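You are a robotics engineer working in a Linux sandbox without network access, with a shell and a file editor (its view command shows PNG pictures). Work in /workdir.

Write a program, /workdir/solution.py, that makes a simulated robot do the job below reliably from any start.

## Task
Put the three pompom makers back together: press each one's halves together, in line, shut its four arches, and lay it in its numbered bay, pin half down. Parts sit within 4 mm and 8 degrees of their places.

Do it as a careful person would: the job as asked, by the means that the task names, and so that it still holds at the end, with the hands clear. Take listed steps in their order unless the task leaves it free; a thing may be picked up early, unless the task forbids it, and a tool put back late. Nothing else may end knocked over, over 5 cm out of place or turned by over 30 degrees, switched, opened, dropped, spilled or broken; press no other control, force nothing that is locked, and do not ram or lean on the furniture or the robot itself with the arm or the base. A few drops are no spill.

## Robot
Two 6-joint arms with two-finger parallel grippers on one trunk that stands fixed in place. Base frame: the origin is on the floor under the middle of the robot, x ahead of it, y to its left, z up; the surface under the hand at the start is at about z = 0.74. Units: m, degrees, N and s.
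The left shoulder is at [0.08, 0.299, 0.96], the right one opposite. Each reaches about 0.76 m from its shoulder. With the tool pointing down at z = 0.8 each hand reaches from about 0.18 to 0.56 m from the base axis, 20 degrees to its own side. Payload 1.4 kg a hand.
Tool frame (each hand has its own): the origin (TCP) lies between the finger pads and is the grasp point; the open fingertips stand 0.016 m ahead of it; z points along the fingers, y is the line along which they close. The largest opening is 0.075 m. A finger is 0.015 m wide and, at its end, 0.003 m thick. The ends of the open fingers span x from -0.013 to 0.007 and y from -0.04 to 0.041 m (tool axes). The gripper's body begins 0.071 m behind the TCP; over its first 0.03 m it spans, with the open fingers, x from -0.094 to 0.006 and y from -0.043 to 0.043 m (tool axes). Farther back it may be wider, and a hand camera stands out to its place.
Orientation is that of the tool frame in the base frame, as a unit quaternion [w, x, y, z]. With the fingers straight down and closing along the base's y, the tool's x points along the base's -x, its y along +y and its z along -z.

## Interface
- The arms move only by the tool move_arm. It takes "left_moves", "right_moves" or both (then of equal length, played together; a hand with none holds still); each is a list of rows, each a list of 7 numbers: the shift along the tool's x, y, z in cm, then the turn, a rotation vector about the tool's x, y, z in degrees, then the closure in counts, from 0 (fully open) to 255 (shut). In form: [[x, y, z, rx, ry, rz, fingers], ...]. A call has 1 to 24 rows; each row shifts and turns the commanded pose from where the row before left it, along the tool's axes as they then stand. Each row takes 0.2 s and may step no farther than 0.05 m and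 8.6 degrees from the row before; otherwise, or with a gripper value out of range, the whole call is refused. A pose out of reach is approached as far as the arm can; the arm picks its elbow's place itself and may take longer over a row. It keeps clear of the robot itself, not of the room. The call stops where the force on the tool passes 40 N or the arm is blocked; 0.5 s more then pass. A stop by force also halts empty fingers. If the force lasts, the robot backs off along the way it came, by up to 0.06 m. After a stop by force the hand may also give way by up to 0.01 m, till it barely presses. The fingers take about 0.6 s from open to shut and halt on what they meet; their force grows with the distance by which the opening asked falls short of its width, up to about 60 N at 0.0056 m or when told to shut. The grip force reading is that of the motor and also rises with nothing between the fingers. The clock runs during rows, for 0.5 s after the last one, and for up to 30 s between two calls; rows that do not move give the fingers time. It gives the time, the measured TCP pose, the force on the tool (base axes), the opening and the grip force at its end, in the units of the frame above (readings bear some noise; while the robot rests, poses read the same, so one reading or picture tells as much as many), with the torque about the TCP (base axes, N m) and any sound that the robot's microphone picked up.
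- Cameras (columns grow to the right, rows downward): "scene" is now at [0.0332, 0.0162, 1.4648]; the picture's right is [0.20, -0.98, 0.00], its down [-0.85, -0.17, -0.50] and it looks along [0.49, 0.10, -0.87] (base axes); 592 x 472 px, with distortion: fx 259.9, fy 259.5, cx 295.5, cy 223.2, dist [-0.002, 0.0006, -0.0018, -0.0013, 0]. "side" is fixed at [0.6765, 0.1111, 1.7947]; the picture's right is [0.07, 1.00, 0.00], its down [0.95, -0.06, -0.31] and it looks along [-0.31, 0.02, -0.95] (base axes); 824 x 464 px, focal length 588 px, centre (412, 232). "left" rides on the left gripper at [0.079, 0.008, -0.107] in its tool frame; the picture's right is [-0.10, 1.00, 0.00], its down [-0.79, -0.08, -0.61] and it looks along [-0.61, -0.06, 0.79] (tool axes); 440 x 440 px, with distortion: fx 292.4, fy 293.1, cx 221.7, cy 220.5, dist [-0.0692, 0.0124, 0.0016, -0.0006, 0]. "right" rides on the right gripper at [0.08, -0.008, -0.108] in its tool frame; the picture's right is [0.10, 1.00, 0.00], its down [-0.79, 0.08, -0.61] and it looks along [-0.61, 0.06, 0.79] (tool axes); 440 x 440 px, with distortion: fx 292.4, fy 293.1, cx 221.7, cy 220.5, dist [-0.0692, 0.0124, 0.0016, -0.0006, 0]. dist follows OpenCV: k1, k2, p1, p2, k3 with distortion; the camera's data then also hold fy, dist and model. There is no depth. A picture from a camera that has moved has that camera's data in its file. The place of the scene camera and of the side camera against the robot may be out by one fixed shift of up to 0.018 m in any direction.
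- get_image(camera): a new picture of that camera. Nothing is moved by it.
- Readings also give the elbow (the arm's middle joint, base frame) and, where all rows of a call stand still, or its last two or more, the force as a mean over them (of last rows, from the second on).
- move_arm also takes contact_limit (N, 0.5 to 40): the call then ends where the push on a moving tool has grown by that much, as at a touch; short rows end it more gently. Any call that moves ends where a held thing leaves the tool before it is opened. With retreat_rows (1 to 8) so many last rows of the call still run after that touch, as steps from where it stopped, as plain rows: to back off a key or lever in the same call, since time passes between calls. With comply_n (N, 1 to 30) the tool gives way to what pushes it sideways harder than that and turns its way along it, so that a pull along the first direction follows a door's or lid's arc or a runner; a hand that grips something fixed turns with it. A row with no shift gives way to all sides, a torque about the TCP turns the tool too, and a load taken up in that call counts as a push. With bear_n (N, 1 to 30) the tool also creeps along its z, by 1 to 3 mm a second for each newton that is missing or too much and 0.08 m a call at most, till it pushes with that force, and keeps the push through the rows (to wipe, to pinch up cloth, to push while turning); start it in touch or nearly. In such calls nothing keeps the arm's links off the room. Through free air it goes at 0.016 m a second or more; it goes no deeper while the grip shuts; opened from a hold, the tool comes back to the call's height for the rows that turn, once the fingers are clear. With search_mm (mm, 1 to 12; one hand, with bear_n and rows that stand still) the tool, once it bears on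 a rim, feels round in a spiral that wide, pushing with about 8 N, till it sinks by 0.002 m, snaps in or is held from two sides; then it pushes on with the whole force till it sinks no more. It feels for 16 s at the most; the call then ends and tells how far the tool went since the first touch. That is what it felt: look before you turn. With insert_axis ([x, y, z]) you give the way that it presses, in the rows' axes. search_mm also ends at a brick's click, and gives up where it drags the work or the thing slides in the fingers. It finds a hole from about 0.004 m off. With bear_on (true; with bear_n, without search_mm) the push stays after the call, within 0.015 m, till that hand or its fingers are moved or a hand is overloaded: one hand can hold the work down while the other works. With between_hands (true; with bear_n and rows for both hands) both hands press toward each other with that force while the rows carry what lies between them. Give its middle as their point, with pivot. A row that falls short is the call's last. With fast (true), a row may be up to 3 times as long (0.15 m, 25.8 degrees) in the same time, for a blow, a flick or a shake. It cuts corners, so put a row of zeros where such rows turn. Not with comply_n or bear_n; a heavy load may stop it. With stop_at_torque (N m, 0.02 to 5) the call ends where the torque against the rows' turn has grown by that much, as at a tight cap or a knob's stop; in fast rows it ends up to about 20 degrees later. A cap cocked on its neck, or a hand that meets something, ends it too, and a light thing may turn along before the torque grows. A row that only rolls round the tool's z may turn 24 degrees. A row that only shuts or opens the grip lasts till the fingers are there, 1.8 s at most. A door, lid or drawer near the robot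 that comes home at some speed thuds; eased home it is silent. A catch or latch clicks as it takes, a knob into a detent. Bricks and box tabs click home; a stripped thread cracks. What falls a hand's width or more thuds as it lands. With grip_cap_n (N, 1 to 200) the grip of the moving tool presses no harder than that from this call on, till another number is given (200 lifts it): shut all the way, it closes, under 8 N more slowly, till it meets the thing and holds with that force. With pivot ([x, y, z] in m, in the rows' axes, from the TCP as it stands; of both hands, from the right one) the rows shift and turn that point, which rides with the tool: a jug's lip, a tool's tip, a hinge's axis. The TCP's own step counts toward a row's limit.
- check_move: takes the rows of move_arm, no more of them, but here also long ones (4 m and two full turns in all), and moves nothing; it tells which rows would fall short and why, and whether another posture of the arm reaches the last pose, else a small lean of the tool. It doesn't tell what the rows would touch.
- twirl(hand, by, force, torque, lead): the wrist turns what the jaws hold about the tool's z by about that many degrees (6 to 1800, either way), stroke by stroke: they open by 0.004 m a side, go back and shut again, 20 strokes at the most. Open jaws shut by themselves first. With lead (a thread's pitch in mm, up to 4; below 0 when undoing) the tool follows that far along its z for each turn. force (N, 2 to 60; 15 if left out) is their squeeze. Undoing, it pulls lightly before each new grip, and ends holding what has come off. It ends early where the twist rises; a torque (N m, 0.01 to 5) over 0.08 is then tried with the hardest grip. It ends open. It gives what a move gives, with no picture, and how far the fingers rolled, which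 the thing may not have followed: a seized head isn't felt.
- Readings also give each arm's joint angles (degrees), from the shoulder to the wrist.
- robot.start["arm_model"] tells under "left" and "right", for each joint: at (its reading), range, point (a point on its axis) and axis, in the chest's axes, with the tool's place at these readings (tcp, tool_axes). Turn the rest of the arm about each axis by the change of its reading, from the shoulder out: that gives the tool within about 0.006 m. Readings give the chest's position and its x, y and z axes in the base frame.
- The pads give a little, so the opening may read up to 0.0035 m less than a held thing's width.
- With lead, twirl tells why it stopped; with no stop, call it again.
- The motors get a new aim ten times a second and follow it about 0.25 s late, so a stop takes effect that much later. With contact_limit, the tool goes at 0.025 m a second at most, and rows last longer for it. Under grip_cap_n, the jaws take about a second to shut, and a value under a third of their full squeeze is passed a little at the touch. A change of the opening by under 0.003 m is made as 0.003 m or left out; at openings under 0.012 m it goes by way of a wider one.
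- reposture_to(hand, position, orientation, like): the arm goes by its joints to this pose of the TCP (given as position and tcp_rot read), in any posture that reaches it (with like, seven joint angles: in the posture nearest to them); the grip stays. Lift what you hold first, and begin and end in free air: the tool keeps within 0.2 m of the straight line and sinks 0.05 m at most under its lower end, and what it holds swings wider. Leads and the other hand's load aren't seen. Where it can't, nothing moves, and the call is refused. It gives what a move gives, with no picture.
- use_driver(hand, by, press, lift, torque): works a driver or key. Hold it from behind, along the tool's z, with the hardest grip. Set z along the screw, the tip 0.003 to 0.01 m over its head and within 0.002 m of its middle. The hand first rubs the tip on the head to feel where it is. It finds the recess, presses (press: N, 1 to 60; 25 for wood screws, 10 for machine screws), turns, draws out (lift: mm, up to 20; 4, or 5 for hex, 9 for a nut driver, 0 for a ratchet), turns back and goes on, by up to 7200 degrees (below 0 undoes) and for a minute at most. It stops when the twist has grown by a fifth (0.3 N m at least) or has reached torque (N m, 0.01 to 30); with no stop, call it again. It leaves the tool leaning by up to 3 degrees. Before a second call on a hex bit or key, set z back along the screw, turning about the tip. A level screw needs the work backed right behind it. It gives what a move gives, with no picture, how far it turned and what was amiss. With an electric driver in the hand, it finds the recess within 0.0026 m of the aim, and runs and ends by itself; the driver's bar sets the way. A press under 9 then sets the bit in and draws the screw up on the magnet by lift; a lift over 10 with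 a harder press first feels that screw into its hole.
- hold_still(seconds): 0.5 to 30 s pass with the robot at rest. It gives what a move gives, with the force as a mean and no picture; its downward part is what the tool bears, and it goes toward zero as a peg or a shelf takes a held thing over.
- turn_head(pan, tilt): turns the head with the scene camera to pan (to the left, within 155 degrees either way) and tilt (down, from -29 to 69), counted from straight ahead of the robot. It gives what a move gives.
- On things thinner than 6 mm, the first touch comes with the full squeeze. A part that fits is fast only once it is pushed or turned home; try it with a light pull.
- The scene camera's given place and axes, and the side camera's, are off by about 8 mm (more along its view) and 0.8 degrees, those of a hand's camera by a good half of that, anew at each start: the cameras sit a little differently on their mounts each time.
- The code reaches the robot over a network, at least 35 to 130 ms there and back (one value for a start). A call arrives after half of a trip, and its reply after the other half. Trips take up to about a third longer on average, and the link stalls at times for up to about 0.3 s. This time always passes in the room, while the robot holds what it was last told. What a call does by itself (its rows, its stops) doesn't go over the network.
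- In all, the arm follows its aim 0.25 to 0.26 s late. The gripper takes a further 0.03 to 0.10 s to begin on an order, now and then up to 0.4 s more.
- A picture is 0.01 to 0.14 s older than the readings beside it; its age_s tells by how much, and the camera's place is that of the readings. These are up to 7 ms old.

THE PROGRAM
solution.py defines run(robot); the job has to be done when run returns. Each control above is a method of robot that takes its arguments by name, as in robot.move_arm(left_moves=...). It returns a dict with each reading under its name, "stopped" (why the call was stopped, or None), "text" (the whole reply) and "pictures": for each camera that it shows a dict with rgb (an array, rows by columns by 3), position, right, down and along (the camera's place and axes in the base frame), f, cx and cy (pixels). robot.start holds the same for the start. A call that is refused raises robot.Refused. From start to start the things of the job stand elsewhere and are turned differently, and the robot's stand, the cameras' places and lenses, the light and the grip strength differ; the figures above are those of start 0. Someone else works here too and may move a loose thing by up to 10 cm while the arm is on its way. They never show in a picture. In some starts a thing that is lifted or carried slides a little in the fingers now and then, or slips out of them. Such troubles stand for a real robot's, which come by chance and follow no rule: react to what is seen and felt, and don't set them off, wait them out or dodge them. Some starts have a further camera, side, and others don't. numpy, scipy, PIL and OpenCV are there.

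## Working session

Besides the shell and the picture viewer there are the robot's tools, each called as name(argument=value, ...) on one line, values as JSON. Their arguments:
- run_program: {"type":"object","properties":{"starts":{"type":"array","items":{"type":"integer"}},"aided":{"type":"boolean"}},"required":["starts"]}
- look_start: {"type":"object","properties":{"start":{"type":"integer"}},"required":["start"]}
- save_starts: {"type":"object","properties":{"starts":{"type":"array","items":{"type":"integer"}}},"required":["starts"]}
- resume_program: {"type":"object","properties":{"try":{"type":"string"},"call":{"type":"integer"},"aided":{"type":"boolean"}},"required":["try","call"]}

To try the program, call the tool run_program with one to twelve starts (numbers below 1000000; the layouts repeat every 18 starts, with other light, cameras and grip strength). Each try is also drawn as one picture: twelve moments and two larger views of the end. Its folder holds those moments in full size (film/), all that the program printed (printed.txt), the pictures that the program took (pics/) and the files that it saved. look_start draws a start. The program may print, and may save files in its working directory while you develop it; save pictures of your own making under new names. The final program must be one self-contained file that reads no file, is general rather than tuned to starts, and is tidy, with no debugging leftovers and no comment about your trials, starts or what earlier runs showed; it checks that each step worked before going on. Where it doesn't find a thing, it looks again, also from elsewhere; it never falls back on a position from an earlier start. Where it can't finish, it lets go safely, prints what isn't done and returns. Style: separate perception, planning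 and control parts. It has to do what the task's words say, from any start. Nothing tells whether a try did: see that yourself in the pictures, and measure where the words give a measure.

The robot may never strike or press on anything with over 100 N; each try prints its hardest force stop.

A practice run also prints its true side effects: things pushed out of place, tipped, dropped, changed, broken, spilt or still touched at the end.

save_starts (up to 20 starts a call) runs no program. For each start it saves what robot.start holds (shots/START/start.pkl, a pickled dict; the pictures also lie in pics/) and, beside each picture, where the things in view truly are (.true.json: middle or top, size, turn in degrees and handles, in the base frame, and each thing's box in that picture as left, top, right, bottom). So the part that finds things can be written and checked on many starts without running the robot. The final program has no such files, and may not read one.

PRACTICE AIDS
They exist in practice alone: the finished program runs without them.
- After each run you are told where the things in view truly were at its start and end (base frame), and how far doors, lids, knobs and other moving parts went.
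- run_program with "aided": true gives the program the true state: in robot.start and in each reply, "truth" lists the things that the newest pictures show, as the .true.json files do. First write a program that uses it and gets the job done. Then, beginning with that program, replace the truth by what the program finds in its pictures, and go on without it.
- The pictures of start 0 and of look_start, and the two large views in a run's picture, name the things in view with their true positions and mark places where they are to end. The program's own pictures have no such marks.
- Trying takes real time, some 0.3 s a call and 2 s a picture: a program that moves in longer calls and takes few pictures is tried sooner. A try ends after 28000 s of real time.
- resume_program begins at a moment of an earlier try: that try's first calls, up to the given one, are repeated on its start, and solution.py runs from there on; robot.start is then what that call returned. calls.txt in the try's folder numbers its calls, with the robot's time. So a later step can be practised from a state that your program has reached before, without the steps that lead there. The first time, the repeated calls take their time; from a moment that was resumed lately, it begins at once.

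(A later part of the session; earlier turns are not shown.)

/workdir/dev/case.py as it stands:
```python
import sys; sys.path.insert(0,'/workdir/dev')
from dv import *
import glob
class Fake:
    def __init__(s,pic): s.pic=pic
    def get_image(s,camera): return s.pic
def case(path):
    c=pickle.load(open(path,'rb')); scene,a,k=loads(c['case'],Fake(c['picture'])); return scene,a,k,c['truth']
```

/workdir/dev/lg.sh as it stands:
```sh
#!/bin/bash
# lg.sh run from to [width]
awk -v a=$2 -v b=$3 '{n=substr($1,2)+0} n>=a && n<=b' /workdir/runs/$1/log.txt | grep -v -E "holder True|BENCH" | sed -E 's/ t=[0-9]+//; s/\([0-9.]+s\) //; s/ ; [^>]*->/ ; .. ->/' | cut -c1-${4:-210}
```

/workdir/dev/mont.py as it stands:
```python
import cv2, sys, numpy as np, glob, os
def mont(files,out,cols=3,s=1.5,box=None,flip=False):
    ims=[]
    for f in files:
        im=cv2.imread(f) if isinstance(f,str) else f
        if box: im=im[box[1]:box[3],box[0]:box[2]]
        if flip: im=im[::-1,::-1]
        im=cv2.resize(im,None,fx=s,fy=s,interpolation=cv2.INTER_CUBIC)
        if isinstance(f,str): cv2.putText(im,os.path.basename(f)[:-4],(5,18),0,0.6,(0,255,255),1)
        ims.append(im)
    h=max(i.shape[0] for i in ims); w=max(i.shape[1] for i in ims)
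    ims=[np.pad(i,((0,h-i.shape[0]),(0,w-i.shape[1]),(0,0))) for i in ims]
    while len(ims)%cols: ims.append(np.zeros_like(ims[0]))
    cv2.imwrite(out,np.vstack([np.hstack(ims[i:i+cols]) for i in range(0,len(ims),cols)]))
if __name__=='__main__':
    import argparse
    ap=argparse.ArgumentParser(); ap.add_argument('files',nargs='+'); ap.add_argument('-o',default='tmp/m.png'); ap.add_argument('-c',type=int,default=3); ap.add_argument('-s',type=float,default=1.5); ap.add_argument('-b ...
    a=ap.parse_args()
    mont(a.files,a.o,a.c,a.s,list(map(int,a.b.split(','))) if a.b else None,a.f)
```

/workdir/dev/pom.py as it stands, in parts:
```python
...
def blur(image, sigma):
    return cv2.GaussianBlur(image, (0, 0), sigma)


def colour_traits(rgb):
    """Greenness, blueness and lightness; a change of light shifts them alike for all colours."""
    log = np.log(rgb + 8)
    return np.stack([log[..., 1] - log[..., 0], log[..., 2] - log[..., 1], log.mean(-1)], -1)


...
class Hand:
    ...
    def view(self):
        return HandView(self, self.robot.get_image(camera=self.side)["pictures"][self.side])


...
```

```bash
cd /workdir; dev/lg.sh 023_start101 0 600 190 | head -150
```

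```text
#2  fingers l 0.95[-2.5 -2.7 -0.9 | -0.7 -0.0 0.1]
#4  fingers r 0.94[-0.7 -2.1 -6.3 | 0.0 0.0 1.0]
#6  board (488.0,-130.0,0.0 yaw 0.0 tilt 0.0) [0.486, -0.13, 0.744]
#9  holder False 0.56[-40.3 1.8 21.8 | -1.0 9.3 -1.2] ; 0.58[-16.9 2.0 9.4 | -2.0 7.3 -3.3] ; 0.58[-17.0 2.0 9.4 | -2.0 7.3 -3.4] False --
#19 SURVEY 12 fits [0.81, 0.9, 0.94, 0.85, 0.8, 0.92, 0.94, 0.83, 0.97, 0.85, 0.77, 0.89]
#19     H (579.2,-132.6,0.2 yaw 0.0 tilt 0.2) [] lm3 chi 0.5/0.5 err [-0.8   0.41  0.23] 0 tt0
#19     p58 (470.1,133.6,16.2 yaw 5.5 tilt 0.9) [168. 170.] lm1 chi 1.2/0.0 err [-0.93  1.6   0.16] -1 tt0
#19     s58 (419.4,-465.9,0.7 yaw 95.6 tilt 0.2) [169. 170.] lm1 chi 0.4/0.0 err [-2.58 -2.88  0.65] -0 tt0
#19     p48 (436.3,217.9,16.2 yaw 31.1 tilt 0.4) [169. 170.] lm1 chi 0.5/0.0 err [ 2.33 -1.11  0.2 ] 0 tt0
#19     s48 (446.9,-246.6,-0.5 yaw 129.1 tilt 0.2) [168. 170.] lm1 chi 0.3/0.0 err [-0.13 -2.62 -0.47] -1 tt0
#19     p38 (397.1,-51.9,16.0 yaw 173.2 tilt 0.2) [168. 172.] lm1 chi 0.3/0.0 err [ 1.14 -2.28  0.01] 0 tt0
#19     s38 (484.3,-563.1,0.1 yaw 77.1 tilt 1.0) [171. 166.] lm1 chi 0.6/0.0 err [-1.68 -2.45  0.12] -1 tt0
#19 ROUTE p38 right cost 0.1 pitch 0 head -80 True (397.1,-51.9,16.0 yaw 173.2 tilt 0.2) -> (400.5,-30.0,16.0 yaw 125.0 tilt 0.0)
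#22  locate r p38 0.95[2.4 -1.6 3.7 | 0.9 0.4 0.1] -> (398.7,-52.8,16.8 yaw 173.1 tilt 0.5) [168. 172.] lm2 chi 1.0/0.4 err [ 2.65 -3.12  0.81] 0 tt0
#24  locate r p38 0.93[1.2 -1.3 -0.8 | 0.3 0.1 -0.3] -> (399.0,-53.8,16.1 yaw 172.5 tilt 0.4) [168. 172.] lm3 chi 0.7/1.0 err [ 3.01 -4.15  0.06] -0 tt0
#31  shut r gap 8.1
#33  load r p38 0.90[-0.7 1.8 0.2 | -0.0 -0.1 0.2] gap 8.1 err [ 2.03 -2.6   1.28] -0 tt0
#35  load r p38 0.92[-0.0 -0.0 -0.0 | 0.1 -0.3 0.1] gap 8.1 err [ 2.25 -3.17  1.03] -1 tt0
#42  locate r p38 0.94[-0.1 -0.8 1.5 | -0.1 0.2 0.3] -> (401.2,-30.3,16.5 yaw 125.4 tilt 0.1) [168. 172.] lm1 chi 0.4/0.0 err [ 2.22 -3.96  0.48] -1 tt0
#42 ROUTE s38 right cost 0.3 pitch 0 head -0 True (484.3,-563.1,0.1 yaw 77.1 tilt 1.0) -> (401.2,-30.3,16.5 yaw 125.4 tilt 0.0)
#44  locate r s38 0.85[-3.1 -2.4 -3.5 | 1.0 0.8 0.8] -> (481.5,-566.0,-0.8 yaw 77.6 tilt 0.1) [170. 168.] lm2 chi 0.5/0.3 err [-4.45 -5.33 -0.8 ] -0 tt0
#46  locate r s38 FAILED 0.51[-1.1 15.6 -14.4 | 0.7 6.7 2.4] ; .. -> (481.5,-566.0,-0.8 yaw 77.6 tilt 0.1) [170. 168.] -- err [-35.45 -33.67  -0.8 ] -2 tt0
#46 JOINED 38 FAILED [ 118. -506.  -16.  -46.]
#46 !!! Looking again, because the 38 mm socket half is not where it was.
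#63 SURVEY 8 fits [0.9, 0.94, 0.92, 0.95, 0.77, 0.96, 0.79, 0.89]
#63     H (581.0,-138.8,-0.2 yaw -1.1 tilt 0.2) [] lm7 chi 0.3/0.8 err [ 0.98 -5.79 -0.22] -1 tt0
#63     p58 (471.1,131.4,17.1 yaw 4.8 tilt 1.0) [168. 170.] lm2 chi 1.1/0.2 err [ 0.11 -0.57  1.05] -1 tt0
#63     s58 (417.4,-465.8,0.4 yaw 94.9 tilt 0.1) [169. 170.] lm2 chi 0.3/0.2 err [-4.62 -2.84  0.37] -1 tt0
#63     p48 (440.0,215.8,16.6 yaw 30.5 tilt 0.7) [169. 170.] lm2 chi 0.7/0.2 err [ 6.02 -3.25  0.57] -1 tt0
#63     s48 (446.5,-248.0,-0.7 yaw 128.4 tilt 0.3) [168. 170.] lm2 chi 0.5/0.1 err [-0.5  -4.04 -0.7 ] -2 tt0
#63     s38 (546.3,-501.7,1.6 yaw 80.3 tilt 1.3) [170. 167.] lm1 chi 0.6/0.0 err [-6.69 -4.65  1.64] -3 tt0
#63     p38 (402.5,-29.9,15.8 yaw 124.6 tilt 0.2) [168. 172.] lm2 chi 0.2/0.3 err [ 3.49 -3.59 -0.2 ] -1 tt0
#63 ROUTE s38 right cost 1.5 pitch 20 head -150 True (546.3,-501.7,1.6 yaw 80.3 tilt 1.3) -> (402.5,-29.9,15.8 yaw 124.6 tilt 0.0)
#66  locate r s38 0.84[5.2 0.7 -1.9 | 0.2 -1.0 1.3] -> (550.6,-501.2,-0.5 yaw 81.7 tilt 0.9) [171. 166.] lm2 chi 1.3/0.5 err [-2.4  -4.22 -0.51] -1 tt0
#68  locate r s38 0.84[-0.8 -1.7 -0.6 | 0.3 0.1 -0.1] -> (550.1,-502.5,-0.6 yaw 81.6 tilt 0.5) [171. 166.] lm3 chi 1.0/0.6 err [-2.94 -5.45 -0.64] -1 tt0
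#76  shut r gap 26.8
#78  load r s38 0.81[-0.1 -0.8 0.3 | 0.4 1.5 0.6] gap 26.8 err [-2.5  -5.33  0.67] -1 tt2
#81  locate r p38 FAILED 0.57[2.1 2.4 -4.3 | 6.5 -3.6 -2.6] 0.79[-0.2 -0.1 0.2 | -0.3 0.3 -0.3] ; .. -> (402.5,-29.9,15.8 yaw 124.6 tilt 0.2) [168. 172.] -- err [ 3.49 -3.59 -0.2 ] -1 tt0
#81 JOINED 38 FAILED [ -4.33 -51.    33.    -1.  ]
#81 !!! Looking again, because the 38 mm pin half is not where it was.
#105 SURVEY 6 fits [0.9, 0.93, 0.92, 0.94, 0.87, 0.95]
#105     H (581.2,-137.0,0.1 yaw -0.8 tilt 0.1) [] lm11 chi 0.3/0.6 err [ 1.23 -3.97  0.09] -1 tt0
#105     p58 (470.2,131.2,17.0 yaw 5.2 tilt 1.2) [168. 170.] lm3 chi 1.1/0.1 err [-0.82 -0.78  0.95] -1 tt0
#105     s58 (418.2,-465.3,0.4 yaw 95.0 tilt 0.1) [169. 170.] lm3 chi 0.2/0.1 err [-3.82 -2.28  0.42] -1 tt0
#105     p48 (432.5,218.2,16.3 yaw 31.1 tilt 0.9) [169. 170.] lm3 chi 0.8/0.6 err [-1.52 -0.77  0.26] 0 tt0
#105     s48 (445.3,-245.1,-0.2 yaw 128.9 tilt 0.2) [168. 170.] lm3 chi 0.3/0.1 err [-1.65 -1.06 -0.21] -1 tt0
#105     p38 (399.6,-27.6,16.1 yaw 125.1 tilt 0.3) [168. 172.] lm1 chi 0.5/0.0 err [ 0.63 -1.31  0.11] -1 tt0
#105     s38 (549.0,-499.4,0.8 yaw 81.9 tilt 0.3) [171. 167.] lm1 chi 0.2/0.0 err [-5.01 -2.06  0.84] -1 tt0
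#105 ROUTE p38 left cost 0.3 pitch 0 head 100 True (399.6,-27.6,16.1 yaw 125.1 tilt 0.3) -> (363.0,260.0,16.0 yaw -150.0 tilt 0.0)
#109  locate l p38 0.96[-0.9 -0.9 -0.0 | 0.1 0.9 0.3] -> (400.2,-28.5,16.2 yaw 125.2 tilt 0.4) [168. 172.] lm2 chi 0.7/0.1 err [ 1.16 -2.15  0.21] -1 tt0
#111  locate l p38 0.95[-0.5 -0.7 -0.3 | 0.1 0.0 -0.1] -> (400.0,-29.1,16.0 yaw 125.1 tilt 0.2) [168. 172.] lm3 chi 0.5/0.4 err [ 0.99 -2.77 -0.03] -1 tt0
#119  shut l gap 7.7
#121  load l p38 0.90[0.4 -0.2 0.8 | 0.4 0.1 0.1] gap 7.7 err [ 1.95 -1.43  1.67] -1 tt1
#123  load l p38 0.91[-0.0 -0.2 -0.2 | 0.5 -0.0 0.2] gap 7.7 err [0.85 0.42 0.56] 0 tt0
#130  locate l p38 0.94[-0.3 -0.2 0.8 | 0.8 -0.0 -0.0] -> (362.9,258.5,15.8 yaw -149.9 tilt 0.3) [168. 172.] lm1 chi 0.7/0.0 err [-0.1   0.53 -0.2 ] -1 tt0
#130 ROUTE p48 left cost 0.5 pitch 10 head -100 True (432.5,218.2,16.3 yaw 31.1 tilt 0.9) -> (400.5,-105.0,16.0 yaw -55.0 tilt 0.0)
#132  locate l p48 0.94[-1.4 2.1 0.3 | -0.1 0.0 -0.5] -> (430.5,219.3,16.8 yaw 30.9 tilt 0.7) [169. 170.] lm4 chi 1.3/1.1 err [-3.48  0.31  0.77] -0 tt0
#134  locate l p48 0.91[1.9 1.4 -0.4 | -0.5 -0.5 0.2] -> (431.7,220.5,16.2 yaw 31.2 tilt 0.1) [169. 170.] lm5 chi 0.3/1.0 err [-2.29  1.46  0.15] 0 tt0
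#138  shut l gap 8.1
#140  load l p48 0.86[-0.4 -0.4 -0.5 | -0.0 0.0 -0.2] gap 7.9 err [-2.62  1.11  1.12] -0 tt1
#142  load l p48 0.87[-0.1 -0.0 -0.0 | -0.1 -0.4 -0.1] gap 7.9 err [-1.27 -1.93  0.61] -0 tt1
#149  locate l p48 0.92[2.0 1.4 1.0 | 0.1 0.7 -0.5] -> (403.8,-104.2,17.1 yaw -55.7 tilt 0.2) [169. 170.] lm1 chi 1.0/0.0 err [ 0.77 -1.23  1.05] -1 tt0
#149 ROUTE s48 right cost 0.1 pitch 0 head -15 True (445.3,-245.1,-0.2 yaw 128.9 tilt 0.2) -> (403.8,-104.2,17.1 yaw 124.3 tilt 0.0)
#154  locate r s48 0.88[-0.0 1.2 0.2 | 1.4 -1.0 1.1] -> (444.8,-244.4,0.1 yaw 129.9 tilt 1.3) [168. 169.] lm4 chi 1.5/0.7 err [-2.19 -0.42  0.05] -0 tt0
#156  locate r s48 0.83[0.1 -0.5 -1.0 | -0.2 0.9 -0.1] -> (444.8,-245.1,-0.5 yaw 129.7 tilt 0.6) [168. 169.] lm5 chi 1.0/0.5 err [-2.19 -1.14 -0.54] -0 tt0
#162  shut r gap 33.9
#164  load r s48 0.77[-0.8 -1.4 0.0 | -1.4 1.6 -0.3] gap 33.9 err [-2.15 -2.18  0.4 ] -1 tt2
#166  locate r p48 0.93[-3.8 -0.2 -1.3 | -0.1 1.0 0.0] 0.77[-0.0 0.0 -0.0 | -0.0 0.0 -0.1] -> (400.4,-104.2,15.7 yaw 124.4 tilt 1.0) [170. 169.] lm1 chi 1.7/0.0 err [-2.61 -1.2  -0.31] -1 tt
#168  over 0.79[2.3 -1.5 0.2 | -0.1 -0.0 -0.1] 0.72[-0.0 -0.1 0.1 | -0.1 0.0 -0.0] [0.79, 0.73] rel [1.1 0.2 17.8 | 0.3 -0.8 0.3] true [ 1.33  0.   18.    0.  ]
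#171  over 0.79[-0.0 1.2 1.5 | 0.1 0.1 -0.2] 0.73[-0.1 -0.0 0.1 | -0.0 0.1 0.0] [0.79, 0.73] rel [-0.0 -1.3 12.3 | 0.9 -0.8 0.4] true [-0.33 -2.   11.    0.  ]
#175  over 0.79[-0.5 -0.6 0.6 | 0.0 0.1 -0.0] 0.73[-0.1 -0.0 0.1 | 0.0 0.1 -0.0] [0.79, 0.73] rel [0.3 0.3 12.6 | 1.1 -0.6 0.4] true [ 0.33  0.   12.    0.  ]
#176  lowered (402.3,-105.0,17.2 yaw 124.5 tilt 1.2) (402.2,-105.1,15.7 yaw 124.1 tilt 0.0) [0.3, 0.0, 4.1] ''
#177    heard  snap
#177  bear r 24 [1.8, 1.4, 22.0] (398.4,-105.8,12.4 yaw 124.6 tilt 1.0) ' snap'
#180  lies False 0.19[-4.9 5.2 -5.6 | -2.3 -0.0 -1.1] [0. 0. 1. 0.]
#181  load r m48 0.76[-0.1 -0.2 0.1 | -0.7 0.1 -0.2] gap 33.7 err [-1.96 -0.4   0.72] 0 tt0
#189  locate r m48 0.81[0.2 0.5 1.2 | 0.4 -0.2 0.0] -> (402.3,-105.3,17.0 yaw 124.1 tilt 0.2) [170. 169. 168. 170.] lm1 chi 0.6/0.0 err [-1.05 -1.29  0.95] 0 tt0
#189 JOINED 48 [0. 0. 1. 0.]
#190  shut r gap 0.0
#192  locate r m48 0.84[-2.4 0.3 0.7 | -0.1 0.9 -0.4] -> (400.6,-105.4,17.0 yaw -56.2 tilt 0.5) [169. 170. 170. 168.] lm1 chi 1.2/0.0 err [-2.74 -1.37  1.01] -0 tt0
#193  shut l gap 0.0
#196  locate l m48 0.80[2.7 -4.4 0.1 | -0.4 -1.1 -0.0] -> (401.2,-107.5,16.0 yaw -56.2 tilt 0.2) [169. 170. 170. 168.] lm2 chi 0.3/0.6 err [-2.11 -3.49  0.01] -0 tt0
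#199  bear r 10 [-2.9, -0.3, 8.7] (405.6,-115.9,44.1 yaw -161.0 tilt 34.4) ''
#209  bear l 10 [1.9, -0.7, 8.1] (398.1,-98.3,43.5 yaw -161.1 tilt 34.2) ''
#218  locate r m48 0.86[-0.8 0.8 0.4 | 0.1 0.3 0.3] -> (400.4,-105.8,16.6 yaw -55.8 tilt 0.3) [ 2. -0. -0. -0.] lm1 chi 0.7/0.0 err [-2.62 -1.79  0.59] 0 tt0
#218 SHUT 48 [0.0, 2.7, 0.0, 0.0]
#218 ROUTE m48 right cost 1.2 pitch 28 head 30 True (400.4,-105.8,16.6 yaw -55.8 tilt 0.3) -> (590.4,-127.1,23.1 yaw -0.8 tilt 0.0)
#222  locate r m48 0.87[4.0 2.7 0.2 | -0.3 -1.1 0.3] -> (402.6,-104.2,16.0 yaw -55.6 tilt 0.6) [ 2. -2.  0. -1.] lm2 chi 0.9/0.9 err [-0.38 -0.25  0.  ] 0 tt0
#224  locate r m48 0.84[0.0 -2.1 -0.6 | -0.0 0.5 -0.2] -> (402.9,-105.9,15.6 yaw -55.8 tilt 0.3) [ 3. -2.  0. -1.] lm3 chi 0.5/0.7 err [-0.12 -1.9  -0.41] 0 tt0
#229  shut r gap 48.4
#233  shut r gap 48.4
#235  load r m48 0.78[0.7 -0.4 -1.1 | -0.4 -0.3 -0.5] gap 48.4 err [ 1.84 -0.97 -0.9 ] -1 tt1
#237  locate r H 0.65[-3.0 2.1 -1.1 | -0.4 0.4 0.6] 0.85[-2.5 -1.8 1.4 | -0.7 0.9 1.2] ; .. -> (578.4,-134.4,-0.8 yaw -0.2 tilt 0.5) [] lm12 chi 0.5/0.7 err [-1.61 -1.42 -0.8 ] -0 tt0
#240  over 0.52[-0.2 2.2 0.5 | 0.1 -0.3 -0.2] 0.86[0.0 -0.0 0.0 | -0.1 0.1 0.1] [0.52, 0.86] rel [4.3 0.2 24.1 | 0.4 -0.5 0.1] true bay [ 4.  1. 23.] -1 tt1
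#246  over 0.53[0.5 -0.7 0.7 | -0.2 0.3 0.1] 0.85[0.1 0.0 -0.0 | -0.1 -0.0 -0.0] [0.54, 0.85] rel [-1.2 0.0 16.8 | 0.5 0.7 -0.0] true bay [-2.  1. 16.] 0 tt1
#247  lowered (586.1,-121.7,23.5 yaw -0.2 tilt 1.0) (578.6,-132.8,-0.8 yaw -0.3 tilt 0.0) [1.6, -0.8, 2.6] ''
#252  locate r m48 0.74[1.2 0.3 1.4 | -0.7 -1.0 -0.4] 0.55[0.5 0.9 1.6 | -0.0 0.1 0.3] -> (587.3,-121.4,24.8 yaw -0.5 tilt 0.3) [ 3. -6.  2. -1.] -- err [-0.73  0.23  0.78] 0 tt0
#252 SEATED 48 [-0.7 0.5 1.1 | -0.1 -0.2 -0.5] bay [-1.    1.33  1.  ] -1 tt0 [0.0, 0.0, 0.0, 0.0] [0. 0. 1. 1.]
#266 SURVEY 5 fits [0.9, 0.94, 0.92, 0.89, 0.96]
#266     H (578.9,-131.8,-0.1 yaw 0.1 tilt 0.1) [] lm17 chi 0.2/1.1 err [-1.09  1.17 -0.14] 0 tt0
#266     p58 (467.4,132.3,16.9 yaw 5.8 tilt 1.2) [168. 170.] lm4 chi 1.2/0.4 err [-3.56  0.33  0.88] -0 tt0
#266     s58 (418.9,-464.0,0.5 yaw 95.5 tilt 0.2) [169. 170.] lm4 chi 0.4/0.2 err [-3.06 -1.02  0.49] -1 tt0
#266     s38 (550.4,-499.6,0.6 yaw 82.5 tilt 0.1) [170. 166.] lm2 chi 0.2/0.1 err [-3.61 -2.22  0.58] -0 tt0
#266     p38 (361.6,258.5,13.9 yaw -149.4 tilt 0.6) [168. 171.] lm2 chi 1.1/0.2 err [-1.4   0.5  -2.12] -0 tt0
#266     m48 (587.2,-123.2,23.3 yaw -0.8 tilt 0.9) [ 1. -5.  1. -1.] -- err [-0.79 -1.51 -0.7 ] 0 tt0
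#266 ROUTE p58 left cost 0.2 pitch 0 head -100 True (467.4,132.3,16.9 yaw 5.8 tilt 1.2) -> (388.0,-80.0,16.0 yaw -55.0 tilt 0.0)
#269  locate l p58 0.92[2.2 -0.6 -0.9 | -1.1 -0.4 -0.5] -> (469.4,131.8,15.9 yaw 5.4 tilt 0.1) [168. 170.] lm5 chi 0.2/0.6 err [-1.62 -0.23 -0.06] -1 tt0
#271  locate l p58 0.87[1.8 1.2 0.5 | -0.1 -0.2 0.5] -> (470.6,133.0,16.3 yaw 5.9 tilt 0.2) [168. 170.] lm6 chi 0.4/1.1 err [-0.37  0.96  0.29] -0 tt0
#278  shut l gap 7.9
#280  load l p58 0.84[-0.5 0.0 -0.8 | 0.2 0.2 -0.3] gap 7.9 err [-1.    0.61  0.14] -0 tt0
#282  load l p58 0.84[0.0 0.0 0.0 | -0.4 0.4 -0.0] gap 7.9 err [-0.91 -1.92 -0.24] -0 tt0
#289  locate l p58 0.89[2.0 2.2 0.8 | 0.1 0.4 0.1] -> (390.4,-77.7,16.6 yaw -54.8 tilt 0.2) [168. 170.] lm1 chi 0.6/0.0 err [ 0.69 -0.69  0.59] 0 tt0
#289 ROUTE s58 right cost 0.1 pitch 0 head 180 True (418.9,-464.0,0.5 yaw 95.5 tilt 0.2) -> (390.4,-77.7,16.6 yaw 125.2 tilt 0.0)
#293  locate r s58 0.89[1.3 2.0 -0.9 | 0.1 0.5 0.4] -> (420.4,-462.5,-0.2 yaw 95.9 tilt 0.3) [168. 170.] lm5 chi 0.5/1.0 err [-1.57  0.54 -0.22] -0 tt0
#295  locate r s58 0.85[0.4 -0.3 -0.8 | -0.1 -0.2 0.2] -> (420.7,-462.7,-0.7 yaw 96.1 tilt 0.2) [169. 170.] lm6 chi 0.7/0.8 err [-1.26  0.28 -0.72] 0 tt0
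#299  shut r gap 41.4
#301  load r s58 0.84[-1.1 -0.6 0.2 | -0.2 1.6 0.0] gap 41.4 err [-1.85 -0.49  0.17] 0 tt2
#303  locate r p58 0.94[-2.0 1.0 -1.1 | -0.3 -0.2 0.1] 0.78[-0.1 0.0 -0.0 | 0.1 0.1 -0.0] -> (388.4,-76.6,15.7 yaw 125.4 tilt 0.3) [170. 168.] lm1 chi 0.6/0.0 err [-1.23  0.41 -0.33] 0 tt0
#305  over 0.86[-0.2 -0.3 -1.0 | -0.1 0.2 0.1] 0.77[0.0 -0.0 -0.0 | -0.0 -0.1 0.1] [0.86, 0.77] rel [1.0 -0.6 15.8 | -0.1 -0.1 -0.0] true [ 0.67 -1.   17.    0.  ]
#309  over 0.88[0.2 0.0 -0.3 | -0.1 0.1 -0.2] 0.77[0.0 -0.0 -0.0 | -0.0 -0.1 0.1] [0.88, 0.77] rel [0.2 0.0 13.1 | 0.3 -0.4 0.1] true [-0.33  0.   14.    0.  ]
#310  lowered (387.5,-77.1,16.6 yaw 125.3 tilt 0.6) (388.4,-76.8,15.7 yaw 125.3 tilt 0.0) [1.1, 0.1, 4.0] ''
#311    heard  snap
#311  bear r 24 [0.8, 0.2, 22.3] (385.4,-80.1,11.8 yaw 125.4 tilt 0.4) ' snap'
#314  lies False 0.15[-3.6 3.5 -3.9 | 1.9 -0.2 6.8] [-0.33 -0.33  1.    0.  ]
#315  load r m58 0.78[0.0 -0.0 -0.1 | -0.0 -0.1 0.0] gap 41.4 err [ 0.05 -1.58  0.56] -1 tt0
#323  locate r m58 0.85[0.2 0.3 1.2 | -0.4 0.2 -0.1] -> (389.4,-75.8,16.2 yaw 125.4 tilt 0.3) [170. 168. 168. 170.] lm1 chi 0.6/0.0 err [-0.98  0.15  0.25] 0 tt0
#323 JOINED 58 [0. 0. 1. 0.]
#324  shut r gap 0.0
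#326  locate r m58 0.84[-0.3 -1.7 0.7 | 0.4 0.3 -0.3] -> (389.3,-77.7,16.7 yaw -54.9 tilt 0.4) [168. 170. 170. 169.] lm1 chi 1.0/0.0 err [-0.98 -1.73  0.71] 0 tt0
#327  shut l gap 0.0
#330  locate l m58 0.82[-0.5 -2.1 -0.7 | -0.4 -0.2 -0.2] -> (389.1,-79.4,15.8 yaw -55.1 tilt 0.3) [168. 169. 170. 169.] lm2 chi 0.4/0.5 err [-1.25 -3.35 -0.2 ] -0 tt0
#334  bear r 10 [-1.0, -0.6, 8.8] (394.4,-88.3,44.0 yaw -159.7 tilt 34.3) ''
#344  bear l 10 [-2.7, 1.1, 9.6] (387.9,-69.5,43.1 yaw -160.0 tilt 34.6) ''
#353  locate r m58 0.87[1.5 -0.0 0.3 | 0.2 0.3 0.2] -> (390.4,-78.7,16.3 yaw -54.7 tilt 0.3) [ 3. -0. -0. -0.] lm1 chi 0.7/0.0 err [-1.29 -2.41  0.33] -1 tt0
#353 SHUT 58 [3.0, 0.0, 0.0, 0.0]
#353 ROUTE m58 right cost 0.8 pitch 20 head 45 True (390.4,-78.7,16.3 yaw -54.7 tilt 0.3) -> (588.1,-195.8,22.9 yaw 0.1 tilt 0.0)
#356  locate r m58 0.86[1.5 2.0 -0.2 | -0.6 -0.7 0.4] -> (391.4,-77.1,16.0 yaw -54.4 tilt 0.5) [ 3. -3. -1. -0.] lm2 chi 0.9/0.8 err [-0.27 -0.72  0.  ] -0 tt0
#358  locate r m58 0.84[0.6 -1.8 -0.4 | -0.0 0.3 -0.3] -> (392.0,-78.6,15.6 yaw -54.7 tilt 0.4) [ 3. -4. -0. -0.] lm3 chi 0.7/0.7 err [ 0.37 -2.27 -0.37] -1 tt0
#364  shut r gap 58.3
#368  shut r gap 57.9
#370  load r m58 0.76[0.5 0.8 -0.1 | -0.1 -0.2 -0.5] gap 57.9 err [ 1.35 -1.3   0.49] -1 tt0
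#372  locate r H 0.81[-0.7 -3.7 0.3 | -0.1 0.3 -0.1] 0.85[-0.9 -1.0 0.8 | -0.2 0.7 1.0] -> (578.0,-135.0,0.4 yaw -0.0 tilt 0.2) [] lm18 chi 0.4/1.0 err [-1.97 -2.02  0.38] -0 tt0
#375  over 0.60[1.2 -0.5 0.2 | -0.0 0.2 -0.2] 0.78[0.1 -0.1 0.1 | -0.2 -0.3 -0.3] [0.6, 0.78] rel [0.3 0.5 14.1 | -0.2 -0.2 -0.2] true bay [ 0.  1. 14.] 0 tt0
#376  lowered (588.7,-198.9,23.9 yaw -0.1 tilt 0.1) (579.2,-135.5,0.4 yaw -0.2 tilt 0.0) [0.5, 0.7, 3.2] ''
#381  locate r m58 0.81[0.1 1.4 0.8 | 0.1 -0.5 -0.3] 0.62[-0.5 1.8 0.7 | -0.2 0.3 0.2] -> (588.7,-197.5,24.6 yaw -0.4 tilt 0.3) [-1. -4. -0. -0.] -- err [-1.28 -1.46  0.57] -0 tt0
#381 SEATED 58 [1.0 0.2 0.6 | 0.0 -0.3 -0.4] bay [1. 1. 1.] 0 tt0 [0.0, -0.0, 0.0, 0.0] [ 0.   -0.33  1.    0.  ]
#396 SURVEY 4 fits [0.93, 0.92, 0.87, 0.96]
#396     H (578.3,-132.3,-0.4 yaw 0.0 tilt 0.2) [] lm23 chi 0.3/0.7 err [-1.66  0.72 -0.36] 0 tt0
#396     s38 (550.0,-499.4,0.5 yaw 82.1 tilt 0.3) [172. 167.] lm3 chi 0.2/0.3 err [-4.03 -2.11  0.47] -1 tt0
#396     p38 (361.7,258.6,14.2 yaw -149.4 tilt 0.5) [168. 171.] lm3 chi 0.9/0.2 err [-1.29  0.65 -1.81] -0 tt0
```

```bash
cd /workdir; ls runs/023_start3/*.png runs/023_start101/*.png 2>/dev/null; python dev/mont.py -o tmp/m.jpg -c 3 -s 0.6 runs/023_start3/o046.jpg runs/023_start3/o066.jpg runs/023_start3/o573.jpg runs/023_start3/o846.jpg runs/023_start0/o140.jpg runs/023_start0/o294.jpg; dev/lg.sh 023_start3 0 90 230
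```

```text
runs/023_start101/film.png
runs/023_start3/film.png
#2  fingers l 0.94[-3.4 -5.1 5.7 | -0.8 -0.4 0.2]
#4  fingers r 0.93[1.6 3.7 4.8 | 0.1 -0.4 -0.2]
#6  board (528.0,70.0,0.0 yaw 0.0 tilt 0.0) None
#20 SURVEY 38 fits [0.83, 0.92, 0.94, 0.81, 0.78, 0.9, 0.96, 0.85, 0.96, 0.71, 0.59, 0.79, 0.49, 0.54, 0.51, 0.56, 0.52, 0.54, 0.62, 0.64, 0.62, 0.96, 0.69, 0.83, 0.65, 0.55, 0.53, 0.49, 0.55, 0.58, 0.63, 0.74, 0.38, 0.45, 0.39, 0
#20     H (628.2,61.3,-0.1 yaw 0.2 tilt 0.2) [] lm4 chi 0.0/0.6 err [-1.77 -5.72 -0.06] 0 tt0
#20     p58 (476.2,322.9,16.0 yaw 142.3 tilt 0.8) [170. 168.] lm1 chi 1.3/0.0 err [-3.79 -5.08 -0.04] 0 tt0
#20     s58 (509.2,-262.5,-0.8 yaw 148.6 tilt 1.3) [170. 169.] lm1 chi 1.3/0.0 err [ 1.23 -5.88 -0.84] -0 tt0
#20     p48 (596.2,440.0,17.4 yaw 45.8 tilt 0.5) [169. 170.] lm1 chi 0.4/0.0 err [-4.76 -5.04  1.37] 1 tt0
#20     s48 (453.6,-93.7,-1.2 yaw 156.7 tilt 1.0) [168. 170.] lm1 chi 1.1/0.0 err [ 1.59 -7.   -1.24] -0 tt0
#20     p38 (434.7,74.9,17.2 yaw 83.7 tilt 0.2) [171. 168.] lm1 chi 0.7/0.0 err [-1.25 -5.12  1.24] 1 tt0
#20     s38 (543.5,-365.4,1.6 yaw 0.7 tilt 2.8) [176. 166.] lm1 chi 0.9/0.0 err [-0.51 -1.39  1.57] -5 tt0
#20 ROUTE p38 left cost 0.1 pitch 0 head -80 True (434.7,74.9,17.2 yaw 83.7 tilt 0.2) -> (428.0,45.0,16.0 yaw 110.0 tilt 0.0)
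#23  locate l p38 0.96[-9.0 -5.1 -3.9 | -0.0 -0.7 -0.2] -> (429.7,74.0,16.0 yaw 82.4 tilt 0.3) [172. 168.] lm2 chi 0.6/0.5 err [-6.33 -6.    0.03] -1 tt0
#25  locate l p38 0.93[0.1 -0.6 0.5 | -0.0 -0.4 0.0] -> (429.2,73.9,16.2 yaw 82.4 tilt 0.4) [172. 168.] lm3 chi 0.7/0.3 err [-6.83 -6.13  0.2 ] -1 tt0
#31  shut l gap 7.7
#33  load l p38 0.89[-0.9 -0.2 0.8 | 0.3 0.4 -0.0] gap 7.7 err [-7.06 -6.05  0.92] -1 tt0
#35  load l p38 0.89[-0.0 0.0 0.0 | -0.0 0.0 0.1] gap 7.7 err [-6.9  -6.34  0.62] -1 tt1
#42  locate l p38 0.94[0.9 0.3 1.4 | 0.4 -0.6 0.2] -> (428.5,45.1,16.4 yaw 110.2 tilt 0.5) [172. 168.] lm1 chi 0.9/0.0 err [-6.86 -6.88  0.36] -1 tt0
#42 ROUTE s38 right cost 0.8 pitch 10 head 15 True (543.5,-365.4,1.6 yaw 0.7 tilt 2.8) -> (428.5,45.1,16.4 yaw -69.8 tilt 0.0)
#46  locate r s38 FAILED 0.57[-2.2 -3.6 13.9 | -0.9 2.4 0.8] ; .. -> (543.5,-365.4,1.6 yaw 0.7 tilt 2.8) [176. 166.] -- err [-0.51 -1.39  1.57] -5 tt0
#46 JOINED 38 FAILED [ 108.67 -416.    -16.     75.  ]
#46 !!! Looking again, because the 38 mm socket half is not where it was.
#63 SURVEY 25 fits [0.92, 0.94, 0.95, 0.89, 0.79, 0.96, 0.96, 0.65, 0.59, 0.73, 0.52, 0.48, 0.5, 0.51, 0.26, 0.64, 0.53, 0.49, 0.51, 0.47, 0.96, 0.62, 0.81, 0.62, 0.82]
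#63     H (624.1,60.9,0.4 yaw -0.6 tilt 0.1) [] lm8 chi 0.4/0.9 err [-5.88 -6.09  0.42] -1 tt0
#63     p58 (477.4,324.4,16.2 yaw 141.5 tilt 1.2) [170. 168.] lm2 chi 1.6/0.3 err [-2.57 -3.62  0.23] -0 tt0
#63     s58 (502.0,-262.4,-1.5 yaw 148.1 tilt 1.3) [170. 169.] lm2 chi 1.3/0.2 err [-6.01 -5.72 -1.52] -1 tt0
#63     p48 (595.5,440.3,18.1 yaw 44.5 tilt 0.9) [169. 170.] lm2 chi 1.1/0.2 err [-5.49 -4.66  2.09] -0 tt0
#63     s48 (447.6,-91.7,-1.0 yaw 156.1 tilt 1.3) [168. 170.] lm2 chi 1.2/0.3 err [-4.37 -5.   -1.01] -1 tt0
#63     s38 (536.8,-369.2,-1.7 yaw 5.4 tilt 1.2) [172. 159.] lm1 chi 0.4/0.0 err [-7.22 -5.16 -1.75] -1 tt0
#63     p38 (430.9,48.1,16.2 yaw 110.5 tilt 0.6) [172. 168.] lm2 chi 0.8/0.3 err [-4.42 -3.85  0.17] -0 tt0
#63 ROUTE s38 right cost 1.5 pitch 10 head 15 True (536.8,-369.2,-1.7 yaw 5.4 tilt 1.2) -> (430.9,48.1,16.2 yaw -69.5 tilt 0.0)
#66  locate r s38 FAILED 0.40[7.3 -2.2 -12.1 | -7.1 -10.4 -3.9] ; .. -> (536.8,-369.2,-1.7 yaw 5.4 tilt 1.2) [172. 159.] -- err [-7.22 -5.16 -1.75] -1 tt0
#66 JOINED 38 FAILED [ 108.67 -416.    -16.     75.  ]
#66 !!! Looking again, because the 38 mm socket half is not where it was.
#82 SURVEY 38 fits [0.92, 0.94, 0.96, 0.89, 0.8, 0.96, 0.96, 0.64, 0.61, 0.79, 0.45, 0.53, 0.44, 0.54, 0.6, 0.53, 0.66, 0.73, 0.48, 0.96, 0.62, 0.5, 0.64, 0.8, 0.42, 0.43, 0.53, 0.35, 0.34, 0.5, 0.51, 0.45, 0.53, 0.45, 0.53, 0.46,
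#82     H (625.5,61.7,0.6 yaw -0.7 tilt 0.1) [] lm12 chi 0.6/1.3 err [-4.53 -5.32  0.62] -1 tt0
#82     p58 (477.9,327.8,16.6 yaw 142.0 tilt 1.1) [170. 168.] lm3 chi 1.5/0.2 err [-2.06 -0.15  0.64] -0 tt0
#82     s58 (507.6,-257.4,-0.3 yaw 148.3 tilt 0.3) [170. 170.] lm3 chi 0.3/0.8 err [-0.45 -0.7  -0.26] -1 tt0
#82     p48 (596.3,444.0,17.5 yaw 45.2 tilt 0.7) [169. 170.] lm3 chi 0.9/0.4 err [-4.67 -0.97  1.53] 0 tt0
#82     s48 (451.8,-89.6,-1.2 yaw 155.9 tilt 0.7) [168. 171.] lm3 chi 0.7/0.8 err [-0.19 -2.9  -1.24] -1 tt0
#82     s38 (541.7,-365.1,-0.4 yaw 5.0 tilt 0.2) [172. 153.] lm1 chi 0.1/0.0 err [-2.26 -1.14 -0.45] -1 tt0
#82     p38 (434.4,50.1,15.5 yaw 110.8 tilt 0.6) [172. 168.] lm3 chi 0.8/0.2 err [-0.93 -1.88 -0.5 ] -0 tt0
#82 ROUTE p38 left cost 0.2 pitch 10 head -60 True (434.4,50.1,15.5 yaw 110.8 tilt 0.6) -> (403.0,250.0,16.0 yaw 150.0 tilt 0.0)
#86  locate l p38 0.94[-0.5 -1.3 0.7 | 0.6 -0.6 0.2] -> (433.9,49.0,16.2 yaw 110.9 tilt 0.3) [172. 168.] lm4 chi 0.5/0.4 err [-1.45 -2.95  0.16] -0 tt0
#88  locate l p38 0.92[0.8 1.9 -0.6 | 0.5 -0.7 0.2] -> (434.6,50.4,15.7 yaw 111.1 tilt 0.9) [171. 168.] lm5 chi 1.6/0.9 err [-0.72 -1.62 -0.26] 0 tt0
```

View /workdir/tmp/m.jpg

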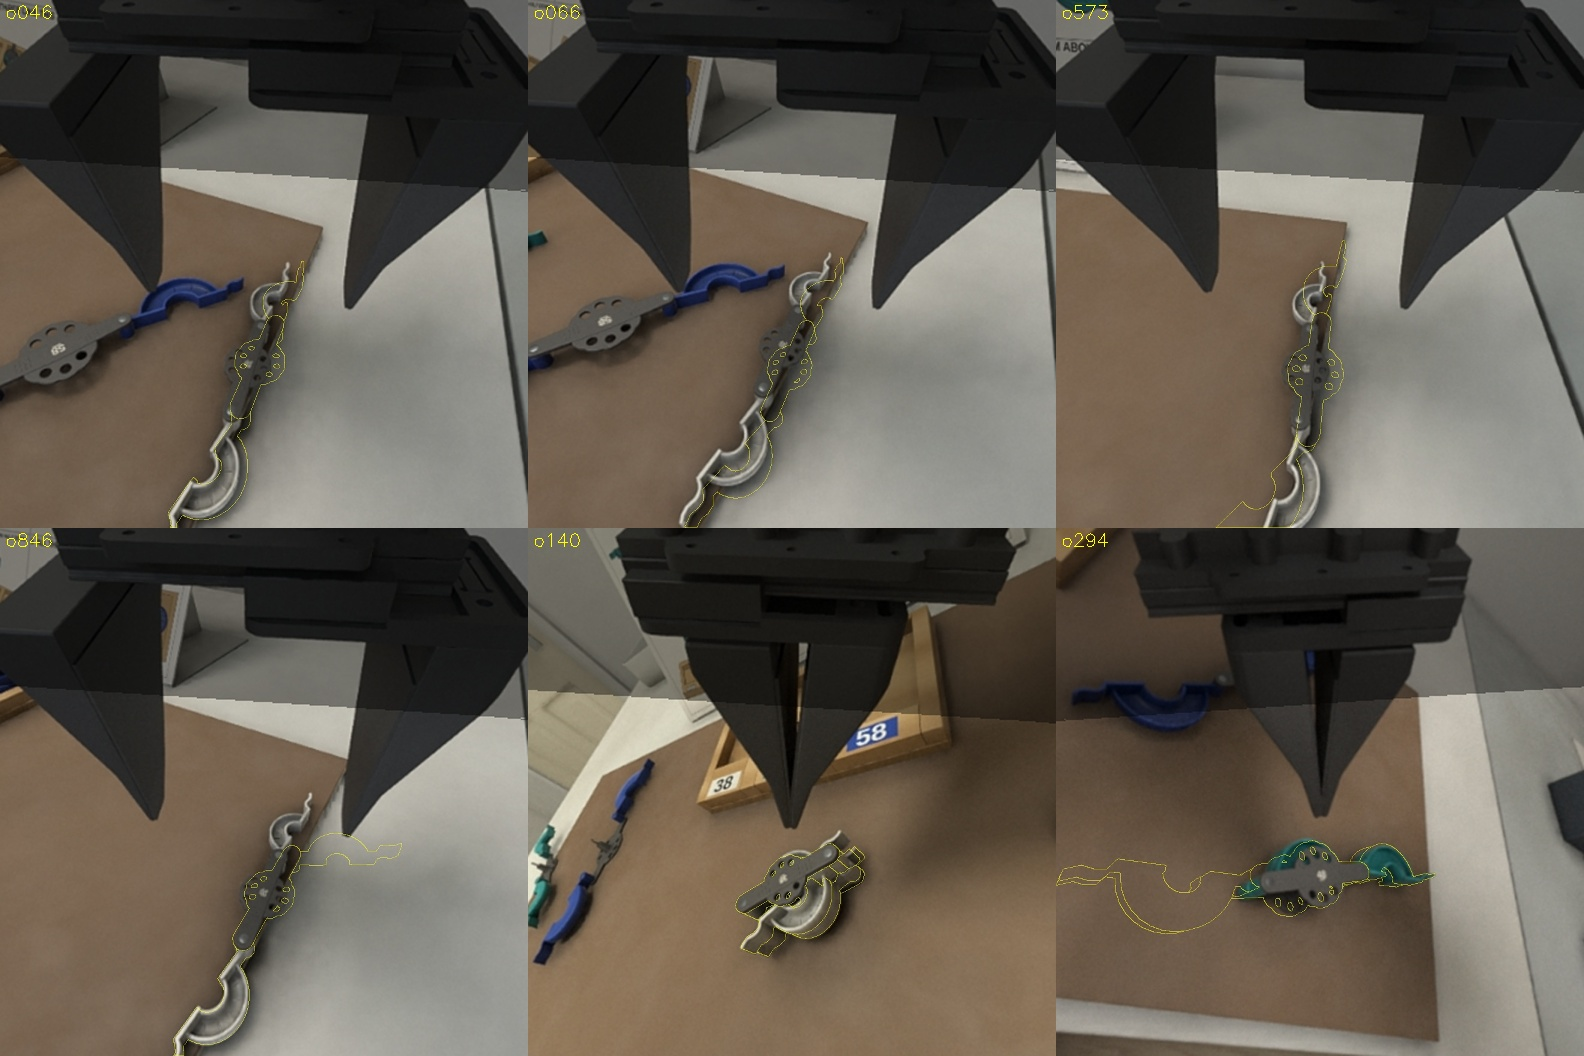

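```bash
cd /workdir; export OMP_NUM_THREADS=1; cat > dev/e2.py <<'EOF'
from case import *
from mont import mont
ims=[]
for r,n in (('023_start3',46),('023_start3',66),('023_start3',573),('023_start3',846),('023_start0',140),('023_start0',294),('023_start101',44),('023_start101',66),('023_start104',115)):
    s,a,k,tr=case(f'/workdir/runs/{r}/c{n:03d}_locate.pkl'); v=a[0].view()
    t=colour_traits(blur(v.image,1)); red=-t[...,0]-t[...,1]
    im=cv2.applyColorMap(np.uint8(np.clip((red+0.3)/1.2,0,1)*255),cv2.COLORMAP_JET)[::-1,::-1]
    ims.append(np.hstack([np.uint8(v.image[::-1,::-1,::-1]),im]))
mont(ims,'/workdir/tmp/m.jpg',3,0.6)
EOF
cd dev; python e2.py
```

```text
(no output)
```

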